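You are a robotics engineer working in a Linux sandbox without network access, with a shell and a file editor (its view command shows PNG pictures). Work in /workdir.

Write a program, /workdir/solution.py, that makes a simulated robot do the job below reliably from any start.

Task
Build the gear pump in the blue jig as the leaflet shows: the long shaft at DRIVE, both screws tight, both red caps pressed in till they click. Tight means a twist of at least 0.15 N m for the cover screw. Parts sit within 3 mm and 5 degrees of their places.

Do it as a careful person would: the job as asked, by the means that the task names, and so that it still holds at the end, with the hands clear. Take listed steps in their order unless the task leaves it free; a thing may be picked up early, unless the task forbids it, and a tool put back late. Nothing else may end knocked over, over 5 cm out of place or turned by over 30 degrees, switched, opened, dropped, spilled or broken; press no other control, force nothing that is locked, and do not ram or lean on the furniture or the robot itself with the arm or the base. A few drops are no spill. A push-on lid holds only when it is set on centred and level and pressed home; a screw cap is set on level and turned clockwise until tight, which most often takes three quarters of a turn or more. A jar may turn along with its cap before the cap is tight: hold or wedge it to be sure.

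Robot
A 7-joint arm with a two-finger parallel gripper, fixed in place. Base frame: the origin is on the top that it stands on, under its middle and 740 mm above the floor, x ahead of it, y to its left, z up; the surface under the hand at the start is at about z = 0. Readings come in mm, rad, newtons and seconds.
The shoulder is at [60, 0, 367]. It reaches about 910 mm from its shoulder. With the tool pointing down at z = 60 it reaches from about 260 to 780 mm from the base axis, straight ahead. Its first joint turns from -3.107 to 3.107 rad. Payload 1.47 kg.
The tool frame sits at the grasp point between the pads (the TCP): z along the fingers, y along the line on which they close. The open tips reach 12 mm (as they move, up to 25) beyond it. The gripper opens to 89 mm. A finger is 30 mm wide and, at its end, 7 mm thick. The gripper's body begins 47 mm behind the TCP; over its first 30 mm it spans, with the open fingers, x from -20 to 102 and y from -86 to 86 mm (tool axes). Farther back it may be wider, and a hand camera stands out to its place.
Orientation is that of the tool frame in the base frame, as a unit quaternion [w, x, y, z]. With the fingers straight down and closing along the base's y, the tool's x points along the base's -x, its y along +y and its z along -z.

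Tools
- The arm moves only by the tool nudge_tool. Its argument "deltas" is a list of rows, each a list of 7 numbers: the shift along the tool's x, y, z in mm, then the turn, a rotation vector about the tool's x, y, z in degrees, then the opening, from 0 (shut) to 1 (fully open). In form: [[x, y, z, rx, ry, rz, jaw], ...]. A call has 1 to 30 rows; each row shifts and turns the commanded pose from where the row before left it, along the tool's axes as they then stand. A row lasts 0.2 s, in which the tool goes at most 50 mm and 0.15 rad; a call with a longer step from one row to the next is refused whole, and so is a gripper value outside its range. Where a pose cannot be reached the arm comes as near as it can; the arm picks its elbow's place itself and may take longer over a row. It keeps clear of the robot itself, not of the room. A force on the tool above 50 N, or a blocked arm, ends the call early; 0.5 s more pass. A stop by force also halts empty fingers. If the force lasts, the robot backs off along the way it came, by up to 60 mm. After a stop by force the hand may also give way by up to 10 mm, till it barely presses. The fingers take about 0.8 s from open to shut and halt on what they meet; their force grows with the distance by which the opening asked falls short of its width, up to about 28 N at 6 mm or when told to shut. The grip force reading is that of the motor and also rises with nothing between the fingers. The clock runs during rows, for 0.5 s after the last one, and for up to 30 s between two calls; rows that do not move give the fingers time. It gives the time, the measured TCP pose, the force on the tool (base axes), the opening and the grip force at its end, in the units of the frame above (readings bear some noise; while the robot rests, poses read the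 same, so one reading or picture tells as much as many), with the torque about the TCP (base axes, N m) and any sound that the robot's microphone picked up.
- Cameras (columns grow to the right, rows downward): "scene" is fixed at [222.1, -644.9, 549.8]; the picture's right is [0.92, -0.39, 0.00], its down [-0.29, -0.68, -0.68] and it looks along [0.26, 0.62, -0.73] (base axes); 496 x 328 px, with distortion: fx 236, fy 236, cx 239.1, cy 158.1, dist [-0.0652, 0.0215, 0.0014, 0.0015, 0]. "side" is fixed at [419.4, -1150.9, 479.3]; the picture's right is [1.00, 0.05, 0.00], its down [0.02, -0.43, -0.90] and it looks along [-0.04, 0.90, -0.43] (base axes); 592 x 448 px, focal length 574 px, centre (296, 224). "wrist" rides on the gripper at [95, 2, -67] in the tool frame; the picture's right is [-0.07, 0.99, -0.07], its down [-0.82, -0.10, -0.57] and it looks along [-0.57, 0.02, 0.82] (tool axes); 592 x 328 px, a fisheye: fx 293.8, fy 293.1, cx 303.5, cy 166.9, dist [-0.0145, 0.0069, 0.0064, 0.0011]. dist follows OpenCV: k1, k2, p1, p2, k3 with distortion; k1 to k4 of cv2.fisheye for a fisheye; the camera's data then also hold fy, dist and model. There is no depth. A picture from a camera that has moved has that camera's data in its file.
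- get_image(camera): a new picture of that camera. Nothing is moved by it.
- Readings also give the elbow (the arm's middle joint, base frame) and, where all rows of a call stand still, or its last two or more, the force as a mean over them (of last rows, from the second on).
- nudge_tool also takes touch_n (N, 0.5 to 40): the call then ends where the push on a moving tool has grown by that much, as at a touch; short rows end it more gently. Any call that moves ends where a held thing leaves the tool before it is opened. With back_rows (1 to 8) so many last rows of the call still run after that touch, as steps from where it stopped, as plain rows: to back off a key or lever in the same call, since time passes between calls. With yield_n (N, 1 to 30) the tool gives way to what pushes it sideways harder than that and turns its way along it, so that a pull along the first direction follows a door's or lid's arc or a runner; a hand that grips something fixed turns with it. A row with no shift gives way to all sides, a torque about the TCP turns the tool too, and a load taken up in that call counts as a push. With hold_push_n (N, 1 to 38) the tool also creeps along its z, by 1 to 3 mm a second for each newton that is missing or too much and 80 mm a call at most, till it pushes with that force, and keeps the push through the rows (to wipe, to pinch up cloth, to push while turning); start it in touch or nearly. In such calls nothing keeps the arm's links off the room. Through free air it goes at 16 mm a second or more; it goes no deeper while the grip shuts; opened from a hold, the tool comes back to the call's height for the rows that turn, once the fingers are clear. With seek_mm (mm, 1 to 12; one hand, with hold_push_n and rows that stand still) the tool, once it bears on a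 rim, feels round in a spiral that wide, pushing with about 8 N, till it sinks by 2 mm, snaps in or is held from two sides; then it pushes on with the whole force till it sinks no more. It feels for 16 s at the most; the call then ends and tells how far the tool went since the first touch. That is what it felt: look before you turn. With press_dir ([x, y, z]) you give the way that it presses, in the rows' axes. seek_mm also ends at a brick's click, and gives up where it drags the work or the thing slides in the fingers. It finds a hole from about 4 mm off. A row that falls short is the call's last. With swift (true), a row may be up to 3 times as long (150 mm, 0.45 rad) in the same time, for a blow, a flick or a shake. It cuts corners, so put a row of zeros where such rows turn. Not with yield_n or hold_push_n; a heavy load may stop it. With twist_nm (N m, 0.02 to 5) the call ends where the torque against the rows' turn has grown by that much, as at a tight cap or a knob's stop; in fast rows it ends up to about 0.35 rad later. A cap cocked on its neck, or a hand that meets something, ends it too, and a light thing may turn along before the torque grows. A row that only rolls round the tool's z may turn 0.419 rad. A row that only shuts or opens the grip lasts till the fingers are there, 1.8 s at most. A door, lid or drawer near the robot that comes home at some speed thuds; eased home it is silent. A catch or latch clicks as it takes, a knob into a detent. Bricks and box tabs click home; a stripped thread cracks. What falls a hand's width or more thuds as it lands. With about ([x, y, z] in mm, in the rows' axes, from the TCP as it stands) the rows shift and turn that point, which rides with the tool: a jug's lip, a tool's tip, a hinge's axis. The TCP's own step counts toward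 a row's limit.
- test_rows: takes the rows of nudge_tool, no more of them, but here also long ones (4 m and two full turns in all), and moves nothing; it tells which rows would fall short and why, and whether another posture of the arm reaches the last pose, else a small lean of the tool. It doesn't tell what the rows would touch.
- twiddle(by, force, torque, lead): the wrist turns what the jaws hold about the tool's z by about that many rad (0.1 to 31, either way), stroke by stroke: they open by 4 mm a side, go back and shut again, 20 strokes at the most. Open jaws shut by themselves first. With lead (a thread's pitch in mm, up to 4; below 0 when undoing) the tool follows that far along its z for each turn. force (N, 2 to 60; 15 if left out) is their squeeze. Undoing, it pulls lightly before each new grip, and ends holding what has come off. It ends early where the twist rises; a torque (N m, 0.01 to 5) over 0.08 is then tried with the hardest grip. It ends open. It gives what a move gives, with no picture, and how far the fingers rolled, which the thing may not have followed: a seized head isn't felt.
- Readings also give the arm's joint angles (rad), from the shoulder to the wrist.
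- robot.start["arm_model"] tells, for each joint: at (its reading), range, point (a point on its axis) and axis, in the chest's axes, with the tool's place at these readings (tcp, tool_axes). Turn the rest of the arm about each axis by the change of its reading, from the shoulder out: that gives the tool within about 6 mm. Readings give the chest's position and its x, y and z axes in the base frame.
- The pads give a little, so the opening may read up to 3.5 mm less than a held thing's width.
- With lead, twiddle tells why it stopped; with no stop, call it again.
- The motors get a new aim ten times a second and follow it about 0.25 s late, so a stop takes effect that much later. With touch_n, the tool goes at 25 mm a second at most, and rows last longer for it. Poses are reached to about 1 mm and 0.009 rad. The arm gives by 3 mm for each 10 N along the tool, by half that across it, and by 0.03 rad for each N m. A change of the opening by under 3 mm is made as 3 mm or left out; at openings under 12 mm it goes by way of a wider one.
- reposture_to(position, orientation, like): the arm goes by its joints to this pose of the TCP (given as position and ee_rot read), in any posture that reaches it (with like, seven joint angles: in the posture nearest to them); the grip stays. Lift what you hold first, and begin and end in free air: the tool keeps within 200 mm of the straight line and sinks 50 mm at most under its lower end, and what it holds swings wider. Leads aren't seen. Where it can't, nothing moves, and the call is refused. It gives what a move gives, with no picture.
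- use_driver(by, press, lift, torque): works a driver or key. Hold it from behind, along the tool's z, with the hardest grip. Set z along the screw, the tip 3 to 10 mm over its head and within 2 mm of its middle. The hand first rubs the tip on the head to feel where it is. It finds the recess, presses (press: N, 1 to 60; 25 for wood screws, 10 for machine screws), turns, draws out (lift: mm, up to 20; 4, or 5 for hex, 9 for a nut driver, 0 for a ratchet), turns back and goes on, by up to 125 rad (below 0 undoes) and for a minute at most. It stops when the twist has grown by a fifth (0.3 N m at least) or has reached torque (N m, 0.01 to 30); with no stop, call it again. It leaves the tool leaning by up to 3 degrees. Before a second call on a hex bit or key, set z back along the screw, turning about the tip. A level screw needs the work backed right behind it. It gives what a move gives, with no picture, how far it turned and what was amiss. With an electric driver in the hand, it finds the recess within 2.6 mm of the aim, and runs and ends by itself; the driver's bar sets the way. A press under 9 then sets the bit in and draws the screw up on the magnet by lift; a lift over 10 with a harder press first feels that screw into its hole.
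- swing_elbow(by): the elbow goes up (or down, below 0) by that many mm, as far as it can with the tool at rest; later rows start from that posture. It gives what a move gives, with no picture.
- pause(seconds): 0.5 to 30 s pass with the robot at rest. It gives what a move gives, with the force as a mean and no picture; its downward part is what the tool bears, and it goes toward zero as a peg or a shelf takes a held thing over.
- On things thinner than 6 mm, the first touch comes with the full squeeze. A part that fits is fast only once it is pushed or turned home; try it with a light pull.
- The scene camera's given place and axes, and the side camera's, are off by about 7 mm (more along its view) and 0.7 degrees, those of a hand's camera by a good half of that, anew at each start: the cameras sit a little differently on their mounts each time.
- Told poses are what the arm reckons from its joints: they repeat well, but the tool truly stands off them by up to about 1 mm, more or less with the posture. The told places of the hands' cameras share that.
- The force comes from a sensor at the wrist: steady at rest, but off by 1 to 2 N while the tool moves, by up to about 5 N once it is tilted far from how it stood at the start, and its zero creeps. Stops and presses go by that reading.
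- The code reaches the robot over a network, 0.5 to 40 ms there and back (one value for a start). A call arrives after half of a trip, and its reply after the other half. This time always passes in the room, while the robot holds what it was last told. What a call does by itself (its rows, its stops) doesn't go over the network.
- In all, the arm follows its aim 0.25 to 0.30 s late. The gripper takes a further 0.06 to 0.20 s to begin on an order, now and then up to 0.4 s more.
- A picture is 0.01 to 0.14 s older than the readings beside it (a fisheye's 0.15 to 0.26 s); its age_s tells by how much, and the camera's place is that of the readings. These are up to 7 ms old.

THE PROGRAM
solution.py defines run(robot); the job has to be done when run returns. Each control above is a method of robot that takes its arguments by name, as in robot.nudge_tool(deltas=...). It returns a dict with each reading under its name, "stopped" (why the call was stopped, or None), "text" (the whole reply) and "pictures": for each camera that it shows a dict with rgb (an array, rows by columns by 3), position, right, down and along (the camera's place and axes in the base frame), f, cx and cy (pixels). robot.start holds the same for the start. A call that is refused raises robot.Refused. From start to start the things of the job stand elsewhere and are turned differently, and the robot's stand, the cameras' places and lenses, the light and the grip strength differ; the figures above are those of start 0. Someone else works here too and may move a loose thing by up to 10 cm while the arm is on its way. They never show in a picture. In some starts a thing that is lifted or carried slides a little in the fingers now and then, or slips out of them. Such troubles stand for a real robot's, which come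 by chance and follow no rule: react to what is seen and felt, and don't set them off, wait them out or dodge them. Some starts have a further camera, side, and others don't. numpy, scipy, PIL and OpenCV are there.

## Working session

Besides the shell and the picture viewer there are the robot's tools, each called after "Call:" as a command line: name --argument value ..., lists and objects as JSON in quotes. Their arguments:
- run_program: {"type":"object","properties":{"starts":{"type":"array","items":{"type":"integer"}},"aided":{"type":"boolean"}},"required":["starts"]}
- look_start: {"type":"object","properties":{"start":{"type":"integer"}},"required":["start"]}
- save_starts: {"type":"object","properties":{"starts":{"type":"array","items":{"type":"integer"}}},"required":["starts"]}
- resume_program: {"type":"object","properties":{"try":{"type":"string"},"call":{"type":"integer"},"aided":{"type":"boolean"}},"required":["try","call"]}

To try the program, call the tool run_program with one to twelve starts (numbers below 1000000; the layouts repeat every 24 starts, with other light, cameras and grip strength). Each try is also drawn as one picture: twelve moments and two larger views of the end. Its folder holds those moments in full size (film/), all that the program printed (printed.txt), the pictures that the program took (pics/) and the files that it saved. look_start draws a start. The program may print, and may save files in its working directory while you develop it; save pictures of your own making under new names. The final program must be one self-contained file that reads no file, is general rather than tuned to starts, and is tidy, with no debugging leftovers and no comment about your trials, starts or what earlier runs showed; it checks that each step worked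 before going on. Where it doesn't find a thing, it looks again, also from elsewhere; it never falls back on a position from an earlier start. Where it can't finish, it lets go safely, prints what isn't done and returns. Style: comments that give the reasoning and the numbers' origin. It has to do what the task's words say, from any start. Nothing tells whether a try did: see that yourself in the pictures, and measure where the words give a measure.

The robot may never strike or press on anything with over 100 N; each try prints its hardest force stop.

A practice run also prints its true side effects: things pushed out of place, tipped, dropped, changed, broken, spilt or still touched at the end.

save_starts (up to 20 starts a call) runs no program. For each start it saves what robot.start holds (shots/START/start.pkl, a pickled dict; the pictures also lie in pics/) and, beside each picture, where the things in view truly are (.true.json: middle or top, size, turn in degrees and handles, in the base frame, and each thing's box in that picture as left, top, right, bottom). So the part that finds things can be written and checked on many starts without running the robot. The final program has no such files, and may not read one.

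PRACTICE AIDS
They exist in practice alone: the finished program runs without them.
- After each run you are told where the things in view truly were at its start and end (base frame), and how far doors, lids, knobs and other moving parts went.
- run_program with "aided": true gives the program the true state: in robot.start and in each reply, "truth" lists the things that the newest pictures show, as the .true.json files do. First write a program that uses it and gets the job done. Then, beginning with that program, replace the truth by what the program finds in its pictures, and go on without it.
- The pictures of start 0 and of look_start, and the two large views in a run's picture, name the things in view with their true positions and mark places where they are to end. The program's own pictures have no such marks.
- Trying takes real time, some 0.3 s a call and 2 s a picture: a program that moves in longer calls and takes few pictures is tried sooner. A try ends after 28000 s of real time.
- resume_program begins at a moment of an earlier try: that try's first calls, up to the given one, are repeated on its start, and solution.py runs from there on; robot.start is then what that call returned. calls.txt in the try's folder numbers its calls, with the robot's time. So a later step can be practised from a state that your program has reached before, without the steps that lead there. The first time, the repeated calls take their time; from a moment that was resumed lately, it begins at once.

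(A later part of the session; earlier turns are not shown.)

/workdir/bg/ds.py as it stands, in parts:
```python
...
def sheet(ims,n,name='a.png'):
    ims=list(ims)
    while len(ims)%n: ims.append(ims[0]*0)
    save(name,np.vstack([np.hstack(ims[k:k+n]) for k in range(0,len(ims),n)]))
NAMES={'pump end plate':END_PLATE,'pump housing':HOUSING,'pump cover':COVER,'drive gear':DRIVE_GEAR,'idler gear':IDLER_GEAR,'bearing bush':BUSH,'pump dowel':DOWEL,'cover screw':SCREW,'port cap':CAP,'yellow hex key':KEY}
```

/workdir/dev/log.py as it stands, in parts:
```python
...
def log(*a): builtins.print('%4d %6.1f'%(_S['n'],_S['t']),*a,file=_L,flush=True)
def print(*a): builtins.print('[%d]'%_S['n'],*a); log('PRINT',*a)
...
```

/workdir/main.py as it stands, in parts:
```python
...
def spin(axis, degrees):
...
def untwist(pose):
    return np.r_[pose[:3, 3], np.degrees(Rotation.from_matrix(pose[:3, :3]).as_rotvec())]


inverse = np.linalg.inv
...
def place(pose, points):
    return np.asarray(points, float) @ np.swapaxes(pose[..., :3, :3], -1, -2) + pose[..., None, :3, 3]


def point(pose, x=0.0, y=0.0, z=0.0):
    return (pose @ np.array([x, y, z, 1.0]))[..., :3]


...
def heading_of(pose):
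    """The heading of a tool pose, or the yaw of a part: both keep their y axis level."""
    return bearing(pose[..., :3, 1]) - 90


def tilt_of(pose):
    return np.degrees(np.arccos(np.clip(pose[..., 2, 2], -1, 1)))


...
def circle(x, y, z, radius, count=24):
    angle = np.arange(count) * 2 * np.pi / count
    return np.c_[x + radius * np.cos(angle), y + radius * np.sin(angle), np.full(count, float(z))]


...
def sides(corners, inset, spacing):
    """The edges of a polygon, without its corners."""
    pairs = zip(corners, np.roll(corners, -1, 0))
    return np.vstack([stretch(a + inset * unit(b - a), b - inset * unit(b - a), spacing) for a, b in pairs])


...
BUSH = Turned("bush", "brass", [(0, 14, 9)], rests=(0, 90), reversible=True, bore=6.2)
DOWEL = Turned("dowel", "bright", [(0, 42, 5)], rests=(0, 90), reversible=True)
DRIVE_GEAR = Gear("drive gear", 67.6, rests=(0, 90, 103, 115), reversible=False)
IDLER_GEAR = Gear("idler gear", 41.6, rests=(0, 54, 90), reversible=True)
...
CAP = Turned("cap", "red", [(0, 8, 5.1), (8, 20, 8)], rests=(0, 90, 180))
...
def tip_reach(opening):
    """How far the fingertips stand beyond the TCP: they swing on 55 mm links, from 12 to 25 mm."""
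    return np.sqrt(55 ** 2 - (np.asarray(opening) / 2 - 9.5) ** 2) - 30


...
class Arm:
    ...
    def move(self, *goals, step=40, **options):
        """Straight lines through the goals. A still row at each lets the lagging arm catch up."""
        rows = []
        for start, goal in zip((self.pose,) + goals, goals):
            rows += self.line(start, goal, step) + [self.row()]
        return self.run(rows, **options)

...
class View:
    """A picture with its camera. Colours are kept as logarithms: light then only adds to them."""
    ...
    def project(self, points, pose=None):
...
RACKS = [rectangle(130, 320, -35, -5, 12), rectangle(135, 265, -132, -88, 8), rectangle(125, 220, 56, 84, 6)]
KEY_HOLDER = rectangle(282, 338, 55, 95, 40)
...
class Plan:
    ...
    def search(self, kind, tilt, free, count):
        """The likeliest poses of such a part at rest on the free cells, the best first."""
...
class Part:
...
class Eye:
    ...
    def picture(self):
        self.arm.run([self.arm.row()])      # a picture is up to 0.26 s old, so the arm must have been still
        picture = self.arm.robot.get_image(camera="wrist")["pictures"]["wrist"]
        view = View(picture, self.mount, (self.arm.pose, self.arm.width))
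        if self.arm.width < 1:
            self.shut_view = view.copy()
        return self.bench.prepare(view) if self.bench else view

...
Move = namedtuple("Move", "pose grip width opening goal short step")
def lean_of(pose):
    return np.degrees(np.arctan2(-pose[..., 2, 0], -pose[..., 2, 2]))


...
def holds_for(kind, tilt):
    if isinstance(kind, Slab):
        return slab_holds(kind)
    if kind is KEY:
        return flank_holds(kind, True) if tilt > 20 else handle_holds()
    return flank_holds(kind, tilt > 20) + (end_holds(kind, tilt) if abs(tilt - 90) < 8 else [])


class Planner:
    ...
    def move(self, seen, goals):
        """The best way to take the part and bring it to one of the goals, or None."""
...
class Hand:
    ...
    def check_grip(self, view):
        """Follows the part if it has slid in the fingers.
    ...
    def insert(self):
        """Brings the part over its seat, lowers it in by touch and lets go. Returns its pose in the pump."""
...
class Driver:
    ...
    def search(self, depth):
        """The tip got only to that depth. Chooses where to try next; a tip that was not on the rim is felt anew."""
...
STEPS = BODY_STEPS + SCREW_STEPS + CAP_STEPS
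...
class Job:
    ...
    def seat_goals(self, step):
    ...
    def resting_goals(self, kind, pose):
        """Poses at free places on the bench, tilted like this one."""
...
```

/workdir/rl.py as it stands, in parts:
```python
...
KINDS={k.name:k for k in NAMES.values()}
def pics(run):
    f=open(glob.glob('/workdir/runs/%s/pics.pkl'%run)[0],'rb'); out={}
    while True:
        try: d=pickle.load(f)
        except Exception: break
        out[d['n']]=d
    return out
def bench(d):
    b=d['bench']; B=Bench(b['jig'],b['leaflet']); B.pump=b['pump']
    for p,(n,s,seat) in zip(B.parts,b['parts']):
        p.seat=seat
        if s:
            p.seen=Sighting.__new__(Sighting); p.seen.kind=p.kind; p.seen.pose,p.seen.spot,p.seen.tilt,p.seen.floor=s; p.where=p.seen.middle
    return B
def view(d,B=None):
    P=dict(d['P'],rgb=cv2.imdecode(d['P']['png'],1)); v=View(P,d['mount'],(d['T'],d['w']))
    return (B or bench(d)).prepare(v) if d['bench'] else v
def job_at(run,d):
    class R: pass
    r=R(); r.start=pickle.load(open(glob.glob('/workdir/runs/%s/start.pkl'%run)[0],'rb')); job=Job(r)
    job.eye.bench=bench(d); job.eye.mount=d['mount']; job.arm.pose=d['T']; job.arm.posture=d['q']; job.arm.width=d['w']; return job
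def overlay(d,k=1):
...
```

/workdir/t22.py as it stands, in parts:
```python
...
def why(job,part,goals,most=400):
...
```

```bash
cd /workdir && W=200 ./lg 039_start17 409 416 | sed 's/fit\///; s/advance\///; s/stopped in row [0-9]*: the force on the tool changed.*/TOUCH/'; W=200 ./lg 039_start17 183 234 | grep -v "inspect\|PUMP" | sed 's/fit\///; s/advance\///; s/secure\///; s/stopped in row [0-9]*: the force on the tool changed.*/TOUCH/; s/ T [-0-9. ]* w/ w/' | cut -d' ' -f2,4- ; cat > /tmp/v.py <<'EOF'
import sys; sys.path.insert(0,'/workdir')
from rl import *
sheet([overlay(pics(a.split(':')[0])[int(a.split(':')[1])]) for a in sys.argv[1:]],2)
EOF
cp /tmp/v.py rv.py; python3 rv.py 039_start17:405 039_start17:409 039_start25:1102 039_start25:1108
```

```text
 409 558.1 find/close_views/picture PIC
 409 558.1 RECOGNISE 2 views 2s idler gear [279.3 -197. 10.8] T-0 ev6.3
 409 558.1 MOVE none 0s
 410 565.1 rake/hover/travel/cross [304.1 -177.7 83.8] F [0.6 0. 0.5] T 0.09 0.06 -0.08 w 0.0 
 411 566.2 rake/hover/travel [304. -177.4 53.9] F [0.5 0. 0.8] T 0.11 0.06 -0.06 w 0.0 
 412 569.3 rake/feel [304.7 -177.8 16.2] F [0.9 -0.3 1.8] T 0.09 0.06 -0.06 w 0.0 TOUCH
 413 570.3 rake [304.7 -178. 16.7] F [0.5 0. 0.7] T 0.11 0.06 -0.06 w 0.0 
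 414 576.9 rake/feel [196.3 -212.5 17.5] F [0.4 0.1 0.5] T 0.08 0.06 -0.05 w 0.0 heard: thud, thud, thud
 415 578.4 rake [196.2 -213.2 37.9] F [0.5 0.2 0.4] T 0.08 0.06 -0.05 w 0.0 
 416 579.9 find/close_views/travel/glide [195.6 -213. 82.4] F [0.6 0.1 0.5] T 0.08 0.05 -0.06 w 0.0 
183 L [14.9 3.2 61.8] F [0.3 -0.2 0.2] w 18.1 
184 L/feel [15.2 3.2 56.3] F [0.1 -0.3 0.3] w 18.1 
185 L/feel [15.3 3. 49.2] F [0.3 -0.2 0.6] w 18.1 TOUCH
186 L/press/ease [15.1 3.1 49.2] F [-0.2 -0.4 8.5] w 18.1 
187 L/press/ease [14.8 2.9 49.] F [0.6 -0.4 12.7] w 18.1 
188 L/press/ease [15.6 2.6 49.] F [0. -0.1 0.9] w 18.1 
188 LOWERED bush calls 6 off [0.1 0.9 -0.9 0.3 0. 0.2]
189 insert/let_go/jaws [15.6 2.6 49.] F [0.2 -0.3 0.3] w 24.9 
190 insert/let_go [15.2 2.7 94.1] F [0.3 -0.3 0.2] w 24.9 
191 tamp/hover/travel [13.7 1.3 62.1] F [0.4 -0.3 0.3] w 0.0 
192 tamp/feel [14.2 1.2 56.9] F [0.3 -0.2 1.1] w 0.0 TOUCH
193 tamp/press/ease [13.7 1. 56.6] F [1.5 -0.2 7.7] w 0.0 
194 tamp/press/ease [14.1 1. 56.5] F [-0.1 -0.8 14.7] w 0.0 
195 tamp/press/ease [13.9 1. 56.4] F [0.2 -0.2 22.4] w 0.0 
196 tamp/press/ease [14.1 1.3 56.6] F [0. -0.5 30.3] w 0.0 
197 tamp/press/ease [14.8 1.1 56.1] F [2.2 -1.6 36.2] w 0.0 
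198 tamp/press/ease [15.8 0.8 55.9] F [2.2 -1.7 39.3] w 0.0 
199 tamp/press/ease [16.1 0.7 55.5] F [3.4 -2.7 38.3] w 0.0 
200 tamp/press/ease [16.2 0.7 55.4] F [1.8 -3. 39.3] w 0.0 
201 tamp/press/ease [16.5 0.7 55.1] F [1.7 -1.6 41.5] w 0.0 
202 tamp/press/ease [18.3 1.1 55.4] F [0.5 0.2 1.3] w 0.0 
203 tamp [12.4 0.7 62.1] F [0.4 -0.4 0.3] w 0.0 
203 TAMP bush 13.0
207 PRINT bush: it stands 13.0 mm proud
208 tamp/hover/travel/cross [13. -0.4 62.1] F [0.3 -0.4 0.4] w 0.0 
209 tamp/hover/travel [13. -0.4 62.3] F [0.2 -0.4 0.4] w 0.0 
210 tamp/feel [12.5 -0.9 55.4] F [0.3 -0.3 0.2] w 0.0 TOUCH
211 tamp/press/ease [12.3 -0.8 54.2] F [1.1 -1.4 5.7] w 0.0 
212 tamp/press/ease [12.5 -0.9 53.9] F [-0.2 0.4 13.3] w 0.0 
213 tamp/press/ease [12.3 -0.8 53.7] F [0.9 -0.8 20.1] w 0.0 
214 tamp/press/ease [12.5 -0.5 53.8] F [0.8 0.2 27.] w 0.0 
215 tamp/press/ease [12.5 -0.5 53.7] F [0.5 -0.1 34.9] w 0.0 
216 tamp/press/ease [12.4 -0.5 53.6] F [0.7 -0.7 40.8] w 0.0 
217 tamp/press/ease [15. -0.2 54.3] F [0.4 -0.1 3.3] w 0.0 
218 tamp [11.8 -0.6 60.5] F [0.3 -0.4 0.3] w 0.0 
218 TAMP bush 11.5
222 PRINT bush: it stands 11.5 mm proud
223 tamp/hover/travel/cross [12.8 -0.7 62.3] F [0.3 -0.3 0.3] w 0.0 
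224 tamp/hover/travel [12.6 -0.7 62.2] F [0.3 -0.3 0.1] w 0.0 
225 tamp/feel [12.5 -0.9 54.3] F [0.4 -0.6 0.7] w 0.0 TOUCH
226 tamp/press/ease [12.7 0.4 52.9] F [2.4 0.5 5.5] w 0.0 
227 tamp/press/ease [12.2 1.9 50.7] F [3.4 0.6 8.8] w 0.0 
228 tamp/press/ease [12.7 2.4 49.5] F [4. 0.7 12.3] w 0.0 
229 tamp/press/ease [12.6 2.2 46.9] F [4.4 0.6 14.3] w 0.0 
230 tamp/press/ease [12.3 2.1 44.] F [4.6 -0.8 14.5] w 0.0 
231 tamp/press/ease [12.4 2.4 42.4] F [3.5 1.4 19.1] w 0.0 
232 tamp/press/ease [12.5 2.4 42.3] F [2.9 1.5 25.1] w 0.0 
233 tamp/press/ease [13.7 2.4 42.4] F [-0.7 0.5 3.3] w 0.0 
234 tamp [12.5 -1. 61.4] F [0.3 -0.6 0.3] w 0.0 
234 TAMP bush 0.2
```

View /workdir/v/a.png

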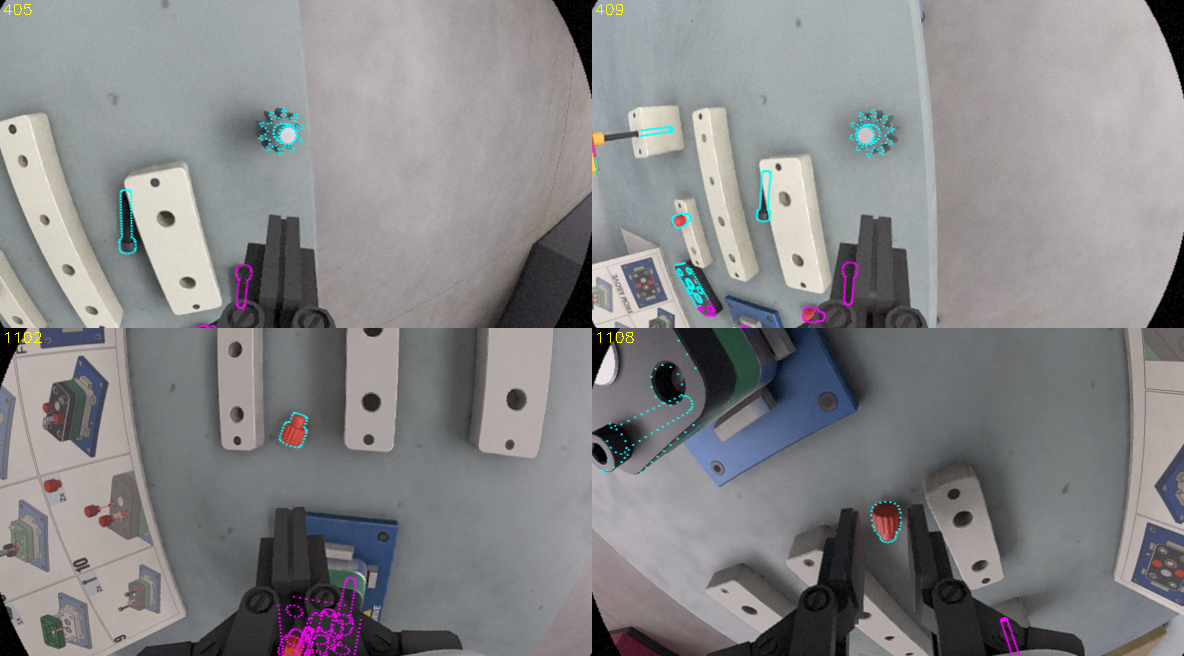

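```bash
cd /workdir && cat > t30.py <<'EOF'
from rl import *
import re
np.set_printoptions(precision=1, suppress=True, linewidth=200)
for f in sorted(glob.glob('runs/03[0-9]*/log.txt')):
    L=open(f).read().splitlines(); run=f.split('/')[1]; D=None; c=0
    for i,l in enumerate(L):
        if 'fingers met' in l:
            c+=1
            if c>3: continue
            D=D or pics(run); n=int(l.split()[0]); d=D[max(k for k in D if k<n)]; B=bench(d)
            p=np.array(re.search(r'\[(.*?)\]',L[i-1])[1].split(),float); T=inverse(B.jig)@d['T']; T[:3,3]=p
            print(run,n,d['tag'].split('/')[-2],p,'h%.0f l%.0f w%.0f'%(heading_of(T),lean_of(T),d['w']))
            for R in RACKS+[KEY_HOLDER]:
                q=place(inverse(T),sides(R,0,1)[:,:3]); q=q[(np.abs(q[:,0])<17)]
                if len(q):
                    k=np.abs(q[:,1]).argmin()
                    if abs(q[k,1])<45: print('    rack',R[0],'nearest x %.1f out %.1f up %.1f'%(q[k,0],abs(q[k,1])-d['w']/2,tip_reach(d['w'])-q[k,2]))
EOF
python3 t30.py; cat > t28.py <<'EOF'
from t22 import *
np.set_printoptions(precision=2, suppress=True, linewidth=200)
job=job_at('039_start17',pics('039_start17')[409]); B=job.bench
part=next(p for p in B.parts if p.kind is IDLER_GEAR); print(part.where, tilt_of(part.seen.pose))
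why(job,part,job.seat_goals(STEPS[7]),400); print('rest'); why(job,part,job.resting_goals(IDLER_GEAR,part.seen.pose),400)
EOF
python3 t28.py
```

```text
030_start7 406 check_still_there [ 283.9 -211.    19.3] h-203 l-28 w52
032_start25 570 check_still_there [280.2 -72.5  37.4] h46 l13 w20
    rack [130. -35.  12.] nearest x -16.5 out 20.4 up -4.9
039_start23 957 check_still_there [247.6  48.2  59.2] h-211 l-62 w21
    rack [130. -35.  12.] nearest x 0.1 out -2.9 up -75.9
    rack [282.  55.  40.] nearest x -4.5 out 13.8 up -7.1
039_start23 1028 check_still_there [248.1  48.9  45.9] h-211 l-62 w21
    rack [130. -35.  12.] nearest x 11.6 out -0.9 up -69.5
    rack [282.  55.  40.] nearest x 7.0 out 12.6 up -1.1
039_start25 1109 check_still_there [127.1  35.5  22.7] h-22 l-1 w21
    rack [125.  56.   6.] nearest x 8.8 out 8.0 up 8.2
039_start25 1123 check_still_there [126.6  34.9  23. ] h-22 l-1 w21
    rack [125.  56.   6.] nearest x 8.5 out 8.7 up 7.8
039_start25 1139 check_still_there [129.2  34.8  23.2] h-22 l-1 w20
    rack [130. -35.  12.] nearest x -17.0 out 26.3 up 14.2
    rack [125.  56.   6.] nearest x 10.9 out 8.4 up 7.6
[ 558.31 -616.95   12.86] 3.737149722968962e-05
rest
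```

```bash
cd /workdir && grep -H -B1 "MOVE none" runs/03[2-9]*/log.txt | grep RECOG | sed -E 's/  +/ /g' | cut -c1-130; cat > t28.py <<'EOF'
from t22 import *
for K in (IDLER_GEAR,DRIVE_GEAR,BUSH,CAP,DOWEL):
    h=holds_for(K,0)[0]; l=np.round(lean_of(h.grips)); print(K.name,[(int(a),int((l==a).sum()),round(float(h.costs[l==a].min()),1)) for a in np.unique(l) if a>=0])
d=pics('039_start25')[1108]; v=view(d); k=6
ims=[]
for d in (pics('039_start25')[1108],pics('039_start17')[409],pics('030_start7')[404]  if 404 in pics('030_start7') else pics('030_start7')[405]):
    v=View(dict(d['P'],rgb=cv2.imdecode(d['P']['png'],1)),d['mount'],(d['T'],d['w']))
    im=cv2.resize(gam(v.picture['rgb'],.4),None,fx=k,fy=k,interpolation=cv2.INTER_CUBIC); w=d['w']; t=tip_reach(w)
    for s in (1,-1):
        for x,o,u,c in ((15,0,0,(255,0,0)),(15,7,0,(255,0,0)),(15,13,14,(0,255,0)),(15,13,8,(255,255,0)),(11,13,8,(0,255,255)),(8,13,8,(255,0,255))):
            p=(v.project(point(d['T'],x,s*(w/2+o),t-u)[None])[0]+.5)*k; cv2.circle(im,tuple(p.astype(int).tolist()),3,c,-1)
    c=((v.project(point(d['T'],15,0,t-10)[None])[0])*k).astype(int); hw=int(190+w*5.5); ims.append(im[c[1]-200:c[1]+250,c[0]-hw:c[0]+hw])
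cv2.imwrite('v/a.png',np.hstack(ims)[:,:,::-1])
EOF
python3 t28.py
```

```text
runs/032_start28/log.txt- 501 693.8 RECOGNISE 2 views 1s screw [264.3 22.1 -4.2] T85 ev5.9
runs/032_start28/log.txt- 570 798.0 RECOGNISE 2 views 1s screw [384.4 -68.5 -4.2] T85 ev7.5
runs/032_start31/log.txt- 365 460.1 RECOGNISE 2 views 2s idler gear [ 310. -121.9 10.8] T0 ev6.6
runs/032_start31/log.txt- 442 561.6 RECOGNISE 2 views 2s idler gear [ 249.9 -214.2 5.8] T78 ev1.6
runs/032_start35/log.txt- 382 483.6 RECOGNISE 2 views 2s idler gear [ 285.5 -155.4 10.8] T-0 ev6.7
runs/032_start36/log.txt- 550 727.4 RECOGNISE 2 views 1s screw [355.3 27.4 -4.2] T85 ev7.4
runs/039_start14/log.txt- 393 530.0 RECOGNISE 2 views 2s idler gear [ 293.3 -164.3 10.8] T-0 ev7.3
runs/039_start14/log.txt- 552 762.5 RECOGNISE 2 views 1s screw [394.8 11.7 -4.2] T85 ev6.8
runs/039_start17/log.txt- 409 558.1 RECOGNISE 2 views 2s idler gear [ 279.3 -197. 10.8] T-0 ev6.3
runs/039_start22/log.txt- 573 814.4 RECOGNISE 2 views 1s screw [251.9 9.4 -4.2] T86 ev6.4
runs/039_start22/log.txt- 592 847.3 RECOGNISE 2 views 1s screw [213.2 4.3 -4.2] T85 ev6.2
runs/039_start22/log.txt- 610 877.1 RECOGNISE 2 views 1s cap [119. -0.7 -2. ] T90 ev4.0; screw [159.8 5.2 -4.2] T86 ev6.2
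runs/039_start45/log.txt- 527 697.4 RECOGNISE 2 views 1s screw [308.7 -43.5 -4.2] T85 ev5.2
idler gear [(0, 22, 2.2), (7, 3, 3.4)]
drive gear [(0, 374, 0.4), (7, 374, 0.5), (14, 351, 0.5), (21, 327, 0.5), (28, 291, 0.5), (35, 269, 0.6), (42, 256, 0.6), (49, 238, 0.6)]
bush [(0, 132, 1.1), (7, 132, 1.1), (14, 130, 1.1), (21, 129, 1.1), (28, 144, 1.1), (35, 133, 1.1), (42, 134, 1.1), (49, 133, 1.1)]
cap [(0, 121, 1.3), (7, 121, 1.3), (14, 120, 1.3), (21, 119, 1.3), (28, 118, 1.3), (35, 108, 1.3), (42, 124, 1.3), (49, 123, 1.3)]
dowel [(0, 473, 0.4), (7, 501, 0.5), (14, 486, 0.4), (21, 486, 0.4), (28, 494, 0.4), (35, 490, 0.4), (42, 477, 0.5), (49, 470, 0.5)]
```

View /workdir/v/a.png

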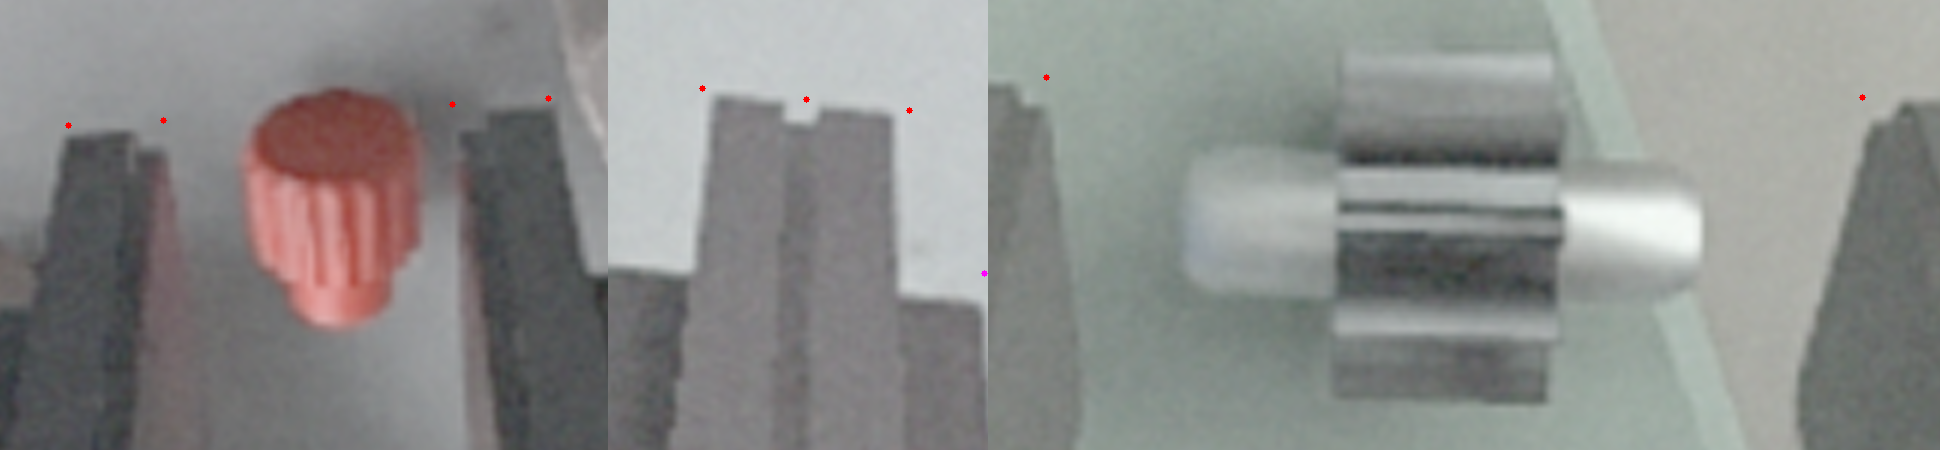

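```bash
cd /workdir && cat > t31.py <<'EOF'
"""check_grip against the truth"""
from rl import *
np.set_printoptions(precision=1, suppress=True, linewidth=200)
tot=0
for run in sys.argv[1:]:
  for f in sorted(glob.glob('runs/'+run)):
    r=f[5:]; D=pics(r)
    for n,d in D.items():
        if not d['held'] or not d['truth']: continue
        K=KINDS[d['held'][0]]; m=Move(*d['held'][1]); pose=d['T']@inverse(m.grip); mid=point(pose,z=K.length/2)
        ts=[t for t in d['truth'] if NAMES.get(t['name']) is K and np.linalg.norm(np.array(t['centre'])-mid)<25]
        if not ts: continue
        t=ts[0]; tot+=1; H=spin('z',heading_of(d['T']))[:3,:3]; e=(np.array(t['centre'])-mid)@H
        job=job_at(r,d); job.hand.part=Part(K); job.hand.move=m; job.hand.check_grip(view(d)); p2=d['T']@inverse(job.hand.move.grip); c=(point(p2,z=K.length/2)-mid)@H
        tt=min(abs(t['tilt']-tilt_of(pose)),abs(180-t['tilt']-tilt_of(pose)))
        if np.abs(e).max()>1.9 or np.abs(c).max()>.05 or tt>2.5: print(r[1:].replace('start',''),n,K.name,d['tag'].split('/')[-2][:3],'l%.0f'%lean_of(d['T']),'true',e,'tilt %.0f'%tt,'| fit',c,'%.0f'%untwist(inverse(job.hand.move.grip)@m.grip)[4])
print(tot)
EOF
timeout 550 ./par t31.py '032_start2*' '032_start3*' '039_start1*' '039_start2*' '039_start[34]*' | sed -E 's/  +/ /g; s/\[ /[/g; s/ \]/]/g'
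```

```text
32_24 620 hex key dri l-8 true [-1.4 0.3 -4.7] tilt 2 | fit [0.3 0.5 -6.1] 0
32_24 962 hex key ins l-8 true [3.8 -4.6 -2.5] tilt 9 | fit [0.1 1.6 -0.6] -0
32_24 1043 hex key ins l-8 true [3.6 -6.2 -7.] tilt 9 | fit [0. 0. 0.] -0
32_24 1124 hex key ins l-8 true [4. -5.6 -6.6] tilt 9 | fit [0. 0. 0.] -0
32_24 1206 hex key ins l-8 true [3.9 -6. -6.5] tilt 9 | fit [0. 0. 0.] -0
32_24 1286 hex key ins l-8 true [4.1 -5.3 -5.1] tilt 8 | fit [0. 0. 0.] -0
32_24 1367 hex key ins l-8 true [4.5 -5.8 -5.1] tilt 9 | fit [0. 0. 0.] -0
32_24 1451 hex key ins l-8 true [4.8 -5.8 -4.3] tilt 8 | fit [0. 0. 0.] -0
32_24 1532 hex key ins l-8 true [5.3 -5.8 -4.6] tilt 8 | fit [0. 0. 0.] -0
32_24 1616 hex key ins l-8 true [4.8 -5.9 -4.4] tilt 8 | fit [0. 0. 0.] -0
32_25 228 dowel ins l-0 true [-4.3 -0.4 0.6] tilt 55 | fit [0. 0. 0.] -0
32_25 305 dowel ins l0 true [-0.7 -0.2 -0.8] tilt 0 | fit [0. 0.1 -1.4] -0
32_28 366 drive gear lay l2 true [-0.4 0.7 1.1] tilt 4 | fit [0. 0. 0.] 0
32_28 867 hex key dri l-12 true [6.1 0.7 1.9] tilt 6 | fit [0. 0. 0.] 0
32_28 979 hex key ins l-12 true [4.4 0.1 -3.6] tilt 8 | fit [-0. 0.5 2.9] -0
32_28 1060 hex key lay l-12 true [-12.2 -1.2 7.4] tilt 8 | fit [0. 0. 0.] 0
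32_28 1067 hex key lay l-12 true [-12.2 -0. 7.8] tilt 8 | fit [0. 0. 0.] 0
32_28 1074 hex key lay l-12 true [-11.3 -1. 7.7] tilt 8 | fit [0. 0. 0.] 0
32_28 1081 hex key lay l-11 true [-12.3 -0.2 7.5] tilt 8 | fit [0. 0. 0.] 0
32_28 1088 hex key lay l-12 true [-11.8 -0.2 7.8] tilt 8 | fit [0. 0. 0.] 0
32_28 1095 hex key lay l-12 true [-12.1 -1.1 7.4] tilt 8 | fit [0. 0. 0.] 0
32_28 1101 hex key lay l-12 true [-12.1 -0.8 8.4] tilt 7 | fit [0. 0. 0.] 0
32_28 1107 hex key lay l-12 true [-11.6 -0.2 8.5] tilt 8 | fit [0. 0. 0.] 0
32_28 1113 hex key lay l-12 true [-12.1 0.2 8.1] tilt 8 | fit [0. 0. 0.] 0
32_29 706 hex key dri l0 true [-0.2 -0.3 3.2] tilt 0 | fit [0. 0. 0.] -0
32_29 853 hex key ins l-0 true [-0.7 0.2 2.] tilt 0 | fit [0. 0. 0.] -0
39_14 121 bush ins l-0 true [-0.4 1.6 -0.7] tilt 0 | fit [0. 1.6 -0.9] -0
39_15 889 cap ins l-91 true [-0.8 1.2 -0.7] tilt 1 | fit [-0.1 1.3 -0.9] 0
39_17 182 bush ins l0 true [-0.1 0.1 0.5] tilt 0 | fit [2.6 0.3 -4.] -0
39_17 256 dowel ins l0 true [-0.7 -0.5 0.3] tilt 0 | fit [0. -0.1 -1.1] -0
39_45 123 end plate ins l0 true [-0.1 -0.1 -0.9] tilt 1 | fit [0.6 0.7 -1.9] 0
39_45 155 bush ins l-0 true [0.5 1. -1.] tilt 0 | fit [0. 1.1 -1.] -0
39_45 330 housing ins l0 true [-1.2 0. -1.] tilt 0 | fit [-0.1 0.3 -1.6] 0
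39_45 1071 cap ins l-90 true [1. 0.8 0.4] tilt 0 | fit [0.1 1.2 -2.] -0
158
numpy/_core/fromnumeric.py:3860: RuntimeWarning: Mean of empty slice.
 return _methods._mean(a, axis=axis, dtype=dtype,
numpy/_core/_methods.py:136: RuntimeWarning: invalid value encountered in divide
 ret = um.true_divide(
/workdir/main.py:786: RuntimeWarning: invalid value encountered in cast
 self.materials = {name: np.round(255 * image).astype(np.uint8) for name, image in maps.items()}
32_30 323 housing ins l14 true [0.2 -0.4 -0.4] tilt 0 | fit [1.1 -0.2 -1.5] -1
32_30 914 cap ins l-91 true [-0. -1.3 -0.3] tilt 0 | fit [-1.3 -0.7 -1.4] 5
32_31 1021 hex key ins l-22 true [-1.8 -1.4 -1.] tilt 11 | fit [0. 0. 0.] 0
32_31 1105 hex key ins l-22 true [-1.3 -4.2 13.2] tilt 11 | fit [0. 0. 0.] 0
32_31 1190 hex key ins l-22 true [4.1 -4.4 7.4] tilt 11 | fit [0. 0. 0.] -0
32_31 1273 hex key ins l-22 true [3.9 -4.7 7.1] tilt 10 | fit [0. 0. 0.] -0
32_31 1357 hex key ins l-22 true [6.6 -4.4 8.5] tilt 12 | fit [0. 0. 0.] -0
32_31 1440 hex key ins l-22 true [6.4 -4.5 8.3] tilt 12 | fit [0. 0. 0.] -0
32_31 1709 hex key dri l-22 true [2.5 0.8 0.2] tilt 2 | fit [0. 0. 0.] 0
32_35 432 idler gear lay l-70 true [-0.9 -1. 0.7] tilt 1 | fit [-2.3 -0.5 -1.1] -0
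32_35 565 screw ins l-84 true [-1.3 0.1 -0.3] tilt 1 | fit [-0.1 0.4 2.4] 0
32_36 313 housing ins l-0 true [-0. -0.2 -6.] tilt 1 | fit [0. 0. 0.] -0
32_36 958 hex key ins l-10 true [-4.2 -5.4 -10.6] tilt 12 | fit [0. 0. 0.] 0
39_22 156 end plate ins l-0 true [-0.4 -0.4 5.1] tilt 7 | fit [-0.4 1. 4.3] 0
39_23 268 dowel ins l-0 true [-0. 0.7 -11.9] tilt 1 | fit [0. 0. 0.] -0
39_23 328 housing ins l0 true [0.9 0.7 -5.6] tilt 1 | fit [0.1 0.5 -4.9] -1
39_23 534 screw ins l-83 true [-1.8 1.6 0.2] tilt 1 | fit [2.7 0. -1.7] -8
39_23 1070 cap lay l35 true [0.3 -0.4 0.2] tilt 0 | fit [6.1 0.1 -0.9] 6
154
```

```bash
cd /workdir && ls && wc -l src/*.py && cat src/01_geometry.py src/02_parts.py
```

```text
__pycache__
ba0.py
base0.py
bg
build.py
dev
ds.py
ed.py
ev
exp0.py
fitc.py
kin0.py
lg
main.py
mont.py
mount0.npy
par
pics
rl.py
runs
rv.py
shots
solution.py
src
start0
t1.py
t10.py
t11.py
t12.py
t13.py
t14.py
t15.py
t16.py
t17.py
t18.py
t19.py
t2.py
t20.py
t21.py
t22.py
t23.py
t24.py
t25.py
t26.py
t27.py
t28.py
t29.py
t3.py
t30.py
t31.py
t4.py
t5.py
t6.py
t7.py
t8.py
t9.py
tools.py
tr.py
tv
v
   152 src/01_geometry.py
   191 src/02_parts.py
   366 src/03_robot.py
   262 src/04_camera.py
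   165 src/05_search.py
   167 src/06_bench.py
   238 src/07_looking.py
   302 src/08_grips.py
   418 src/09_hand.py
   228 src/10_job.py
  2489 total
"""Builds the gear pump in the blue jig, in the order of the leaflet.

The wrist camera finds the jig and is calibrated on it, then finds the parts by their colour and
outline. Each part is looked at again just before it is taken. Grips and paths are chosen against
a height map of the bench. Each step is checked by touch, by sound or by the wrist's torque.

Lengths are in mm, forces in N, angles in degrees (joint angles in rad). A pose is a 4 x 4 matrix
in the base frame; the helpers also take stacks of poses.
"""
import copy
import functools
import itertools
from collections import defaultdict, namedtuple

import cv2
import numpy as np
from scipy.optimize import least_squares
from scipy.spatial.transform import Rotation


class Setback(Exception):
    """One attempt went wrong; the step can be tried again after a new look."""


class NoWay(Setback):
    """The arm cannot get to a pose; it has not moved."""


class CannotFinish(Exception):
    """The job has to be left unfinished."""


# ---------------------------------------------------------------------------------------------
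# Geometry
# ---------------------------------------------------------------------------------------------

def shift(x, y, z):
    offset = np.stack(np.broadcast_arrays(x, y, z), -1)
    pose = np.tile(np.eye(4), offset.shape[:-1] + (1, 1))
    pose[..., :3, 3] = offset
    return pose


def spin(axis, degrees):
    angle = np.radians(np.asarray(degrees, float))
    i, j = {"x": (1, 2), "y": (2, 0), "z": (0, 1)}[axis]
    pose = np.tile(np.eye(4), angle.shape + (1, 1))
    pose[..., i, i] = pose[..., j, j] = np.cos(angle)
    pose[..., j, i], pose[..., i, j] = np.sin(angle), -np.sin(angle)
    return pose


def rigid(position, rotation):
    pose = shift(*position)
    pose[:3, :3] = rotation
    return pose


def twist(values):
    """The pose for a shift and a rotation vector (degrees), given as six numbers."""
    return rigid(values[:3], Rotation.from_rotvec(np.radians(values[3:6])).as_matrix())


def untwist(pose):
    return np.r_[pose[:3, 3], np.degrees(Rotation.from_matrix(pose[:3, :3]).as_rotvec())]


inverse = np.linalg.inv


def between(start, goal, count):
    """The poses that cut the straight way from one to the other into so many steps."""
    motion = untwist(inverse(start) @ goal)
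    return start @ np.array([twist(motion * k / count) for k in range(count + 1)])


def place(pose, points):
    return np.asarray(points, float) @ np.swapaxes(pose[..., :3, :3], -1, -2) + pose[..., None, :3, 3]


def point(pose, x=0.0, y=0.0, z=0.0):
    return (pose @ np.array([x, y, z, 1.0]))[..., :3]


def raised(pose, height):
    return shift(0, 0, height) @ pose


def facing(heading, lean=0.0):
    """Tool axes. The camera looks toward the heading; a lean above 0 swings the fingers that way."""
    return spin("z", heading) @ spin("y", 180 - np.asarray(lean, float))


def bearing(vector):
    return np.degrees(np.arctan2(vector[..., 1], vector[..., 0]))


def heading_of(pose):
    """The heading of a tool pose, or the yaw of a part: both keep their y axis level."""
    return bearing(pose[..., :3, 1]) - 90


def tilt_of(pose):
    return np.degrees(np.arccos(np.clip(pose[..., 2, 2], -1, 1)))


def wrap(degrees, period=360):
    return (degrees + period / 2) % period - period / 2


def unit(vectors):
    return vectors / (np.linalg.norm(vectors, axis=-1, keepdims=True) + 1e-9)


def combinations(*axes):
    """All combinations of the given values, as one flat array for each axis."""
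    return [grid.ravel() for grid in np.meshgrid(*[np.asarray(a, float) for a in axes], indexing="ij")]


def block(xs, ys, zs, spacing):
    axes = [np.linspace(a, b, int(np.ceil(abs(b - a) / spacing)) + 1) for a, b in (xs, ys, zs)]
    return np.stack(combinations(*axes), -1)


def circle(x, y, z, radius, count=24):
    angle = np.arange(count) * 2 * np.pi / count
    return np.c_[x + radius * np.cos(angle), y + radius * np.sin(angle), np.full(count, float(z))]


def rectangle(x0, x1, y0, y1, z=0.0):
    return np.array([[x0, y0, z], [x1, y0, z], [x1, y1, z], [x0, y1, z]], float)


def loop(points):
    """An edge is a list of short pieces, each a row of its middle and its span. This one is closed."""
    return np.c_[points, (np.roll(points, -1, 0) - np.roll(points, 1, 0)) / 2]


def stretch(start, end, spacing=2.5):
    """A straight edge."""
    start, end = np.asarray(start, float), np.asarray(end, float)
    count = max(2, int(np.linalg.norm(end - start) / spacing))
    points = start + (np.arange(count)[:, None] + 0.5) / count * (end - start)
    return np.c_[points, np.tile((end - start) / count, (count, 1))]


def sides(corners, inset, spacing):
    """The edges of a polygon, without its corners."""
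    pairs = zip(corners, np.roll(corners, -1, 0))
    return np.vstack([stretch(a + inset * unit(b - a), b - inset * unit(b - a), spacing) for a, b in pairs])


# ---------------------------------------------------------------------------------------------
# The kinds of part
# ---------------------------------------------------------------------------------------------
# All sizes of the parts, the jig and the racks were measured in calibrated wrist pictures and with
# the jaws. A part's frame sits in the middle of its underside as it stands in the pump. For an eye
# given in that frame, a kind tells its edges and its swatches: points of a known material.

def from_above(eye):
    return unit(eye)[2] > 0.68


class Slab:
    """End plate, housing or cover: 92 x 54 with rounded corners. Rings are (x, y, z, radius)."""
    rests = (0,)
    reversible = False
    DOWEL_HOLES = ((-33, -16), (33, 16))
    SCREW_HOLES = ((33, -16), (-33, 16))
    OUTLINE = np.vstack([circle(x, y, 0, 9.5, 16)[np.arange(4 * k, 4 * k + 5) % 16]
                         for k, (x, y) in enumerate([(36.5, 17.5), (-36.5, 17.5), (-36.5, -17.5), (36.5, -17.5)])])

    def __init__(self, name, material, top, rings, period):
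        self.name, self.material, self.length, self.period = name, material, top, period
        self.skin = np.vstack([self.OUTLINE, self.OUTLINE + [0, 0, top], block((-36, 36), (-27, 27), (0, 0), 9)])
        rims = [sides(rectangle(-46, 46, -27, 27, top - 0.5), 9, 4)]
        rims += [loop(circle(x, y, top - 0.4, 5.4, 12)) for x, y in self.DOWEL_HOLES]
        rims += [loop(circle(x, y, top - 0.4, 4.6, 12)) for x, y in self.SCREW_HOLES]
        for x, y, z, radius in rings:
            rim = loop(circle(x, y, z - 0.4, radius, int(2.2 * radius)))
            rims.append(rim[rim[:, 0] * x >= 0])        # the housing's two bores run into each other
        self.rims = np.vstack(rims)
        self.bosses = [circle(*ring) for ring in rings if ring[2] > top]
        self.marks = {material: np.vstack([rectangle(-20, 20, -22, 22, top), circle(0, 0, top, 38, 2)])}

    def edges(self, eye, held=False):
        return self.rims

    def swatches(self, eye):
        return self.marks

    def yaws(self, tilt):
        return np.arange(0, self.period, 4.0)

    def resting(self, tilt):
        return np.eye(4)

    def obstacles(self, pose):
        return [place(pose, points) for points in [self.skin] + self.bosses]


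class Turned:
    """A part made of round sections, each given as (from z, to z, radius)."""
    period = 360

    def __init__(self, name, material, sections, rests, reversible=False, bore=0):
        self.name, self.material, self.sections = name, material, np.array(sections, float)
        self.rests, self.reversible, self.bore = rests, reversible, bore
        self.length = self.sections[-1, 1]
        self.skin = np.vstack([circle(0, 0, z, radius, 12) for low, high, radius in sections for z in (low, high)])

    def edges(self, eye, held=False):
        above = from_above(eye) and not held
        rows = np.vstack([rows for section in self.sections for rows in self.section_edges(eye, above, *section)])
        # On a plain part only the outline shows, where the line of sight misses the part both before
        # and behind. Teeth and metal end faces also stand out against the part itself.
        steps = np.arange(1, 45, 1.2)
        if self.material in ("red", "black") or not (above or isinstance(self, Gear)):
            steps = np.r_[steps, -steps]
        rows = rows[~self.contains(rows[:, None, :3] + steps[:, None] * unit(eye - rows[:, :3])[:, None]).any(1)]
        if self.bore and above:
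            rows = np.vstack([rows, loop(circle(0, 0, self.length, self.bore, 16))])
        return rows

    def contains(self, points):
        z, out = points[..., 2], np.hypot(points[..., 0], points[..., 1])
        radius = self.sections[np.searchsorted(self.sections[:-1, 1], z), 2]
        near_step = np.abs(z[..., None] - self.sections[:-1, 1]).min(-1, initial=1) < 0.2
        return (z > 0.2) & (z < self.length - 0.2) & (out < np.where(near_step, self.sections[0, 2], radius) - 0.7)

    def section_edges(self, eye, above, low, high, radius):
        rows = [loop(circle(0, 0, z, radius - 0.5, 16)) for z in (low, high)]       # the rims are chamfered
        aside = np.hypot(*eye[:2])
        if aside > 3 * radius:
            for side in (-1, 1):
                tangent = spin("z", bearing(eye) + side * np.degrees(np.arccos(radius / aside)))
                rows.append(stretch(point(tangent, radius, 0, low + 0.5), point(tangent, radius, 0, high - 0.5),
                                    2 * np.linalg.norm(eye) / aside))
        return rows

    def swatches(self, eye):
        if from_above(eye):
            return {self.material: circle(0, 0, self.length, (self.bore + self.sections[-1, 2]) / 2, 8)}
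        return {self.material: np.c_[np.zeros((8, 2)), np.linspace(2.5, self.length - 2.5, 8)]}

    def yaws(self, tilt):
        """Steps in which the ends move by about 3 mm."""
        if tilt % 180 == 0:
            return np.zeros(1)
        return np.arange(0, 180 if self.reversible and tilt == 90 else 360, 360 / round(self.length))

    def resting(self, tilt):
        """The pose at that tilt with the middle over the origin and the lowest point at z = 0."""
        pose = spin("y", tilt) @ shift(0, 0, -self.length / 2)
        return raised(pose, -place(pose, self.skin)[:, 2].min())

    def obstacles(self, pose):
        return list(place(pose, self.skin).reshape(len(self.sections), -1, 3))


class Gear(Turned):
    """Ten teeth, from radius 9.4 to 15, on a 12 mm shaft."""
    period = 36
    FACE = 29.6
    TOOTH = np.array([[9.4, -1.4, 0], [12, -1.7, 0], [14.8, -0.7, 0], [14.8, 0.7, 0], [12, 1.7, 0], [9.4, 1.4, 0]])

    def __init__(self, name, length, rests, reversible):
        super().__init__(name, "steel", [(0, 12, 6), (12, self.FACE, 15), (self.FACE, length, 6)], rests, reversible)
        self.corners = place(spin("z", np.arange(0, 360, self.period)), self.TOOTH).reshape(-1, 3)
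        self.spans = np.roll(self.corners, -1, 0) - self.corners

    def contains(self, points):
        out = np.hypot(points[..., 0], points[..., 1])
        aside = out * np.abs(np.sin(np.radians(wrap(bearing(points), self.period))))
        return super().contains(points) & ((out < 9.2) | (aside < np.interp(out, [9.4, 12, 14.8], [1.1, 1.4, 0.5])))

    def section_edges(self, eye, above, low, high, radius):
        # From above, the shaft's end is the clearest mark, and what lies under the teeth is in the dark.
        if high != self.FACE:
            weight = 1 if not above else 2 if high > self.FACE else 0
            return super().section_edges(eye, above, low, high, radius) * weight
        rows = [np.c_[self.corners + self.spans / 2 + [0, 0, z], self.spans] for z in ([high] if above else [low, high])]
        lit = np.cross(self.spans, eye - self.corners)[:, 2] < 0
        ridges = [] if above else self.corners[lit != np.roll(lit, 1)]
        return rows + [stretch(corner + [0, 0, low], corner + [0, 0, high], 4) for corner in ridges
                       if np.linalg.norm(corner) > 11]

    def resting(self, tilt):
        """A lying gear rests on two teeth, wherever its shaft ends."""
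        pose = super().resting(tilt) @ spin("z", self.period / 2)
        if abs(tilt) < 20:
            return pose
        return raised(pose, -place(pose @ shift(0, 0, self.sections[1, :2]), self.corners)[..., 2].min())

    def yaws(self, tilt):
        return super().yaws(tilt) if tilt else np.arange(0, self.period, 6.0)


class Key(Turned):
    """The hex key: a shaft, a neck and, along its y, a 72 x 18 x 18 handle with all its edges bevelled."""
    period = 180
    HANDLE = 107        # the height of the handle's middle
    CORNERS = np.vstack([np.stack(combinations(*3 * [(-1, 1)]), -1) * half
                         for half in ((9, 30.7, 3.7), (3.7, 36, 3.7), (3.7, 30.7, 9))]) + [0, 0, HANDLE]

    def __init__(self):
        super().__init__("hex key", "yellow", [(0, 88, 3.1), (88, 98, 7), (98, 116, 9)], rests=(87,))
        self.skin = np.vstack([self.skin[:48], self.CORNERS])

    def edges(self, eye, held=False):
        """The handle's outline and the end of the shaft."""
        rays = (self.CORNERS - eye) @ np.linalg.svd([eye - [0, 0, self.HANDLE]])[2].T
        hull = cv2.convexHull((rays[:, 1:] / rays[:, :1]).astype(np.float32), returnPoints=False)
        end, _, *flanks = self.section_edges(eye, False, 0, 44, self.sections[0, 2])
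        return np.vstack([sides(self.CORNERS[hull.ravel()], 0.5, 2.5), end] + flanks)

    def swatches(self, eye):
        return {self.material: block((0, 0), (-30, 30), (self.HANDLE, self.HANDLE), 8)}

    def yaws(self, tilt):
        return super().yaws(tilt) if tilt else np.arange(0, self.period, 5.0)


DRIVE_X = -12.5         # where the drive shaft stands; the idler's is opposite
PORTS = ((0, -17.4), (0, 17.4))
BOSS_TOP = 17.6         # the shaft seal and the disc over the idler stand this high on the cover

END_PLATE = Slab("end plate", "grey", 18, [(x, 0, 18, 9.4) for x in (DRIVE_X, -DRIVE_X)], period=180)
HOUSING = Slab("housing", "green", 18, [(x, 0, 18, 15.7) for x in (DRIVE_X, -DRIVE_X)], period=180)
COVER = Slab("cover", "grey", 16, [(DRIVE_X, 0, BOSS_TOP, 8.9), (DRIVE_X, 0, BOSS_TOP, 6.2), (-DRIVE_X, 0, BOSS_TOP, 8.2)]
             + [(x, y, 16, 5.6) for x, y in PORTS], period=360)
COVER.marks["brass"] = circle(DRIVE_X, 0, BOSS_TOP, 7.6, 8)     # the seal tells the cover's way round

# The rests are the tilts at which a part lies still: on an end, on a flank or on two rims.
BUSH = Turned("bush", "brass", [(0, 14, 9)], rests=(0, 90), reversible=True, bore=6.2)
DOWEL = Turned("dowel", "bright", [(0, 42, 5)], rests=(0, 90), reversible=True)
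DRIVE_GEAR = Gear("drive gear", 67.6, rests=(0, 90, 103, 115), reversible=False)
IDLER_GEAR = Gear("idler gear", 41.6, rests=(0, 54, 90), reversible=True)
SCREW = Turned("screw", "black", [(0, 40, 3.9), (40, 48, 6.5)], rests=(85.5,))
CAP = Turned("cap", "red", [(0, 8, 5.1), (8, 20, 8)], rests=(0, 90, 180))
KEY = Key()
```

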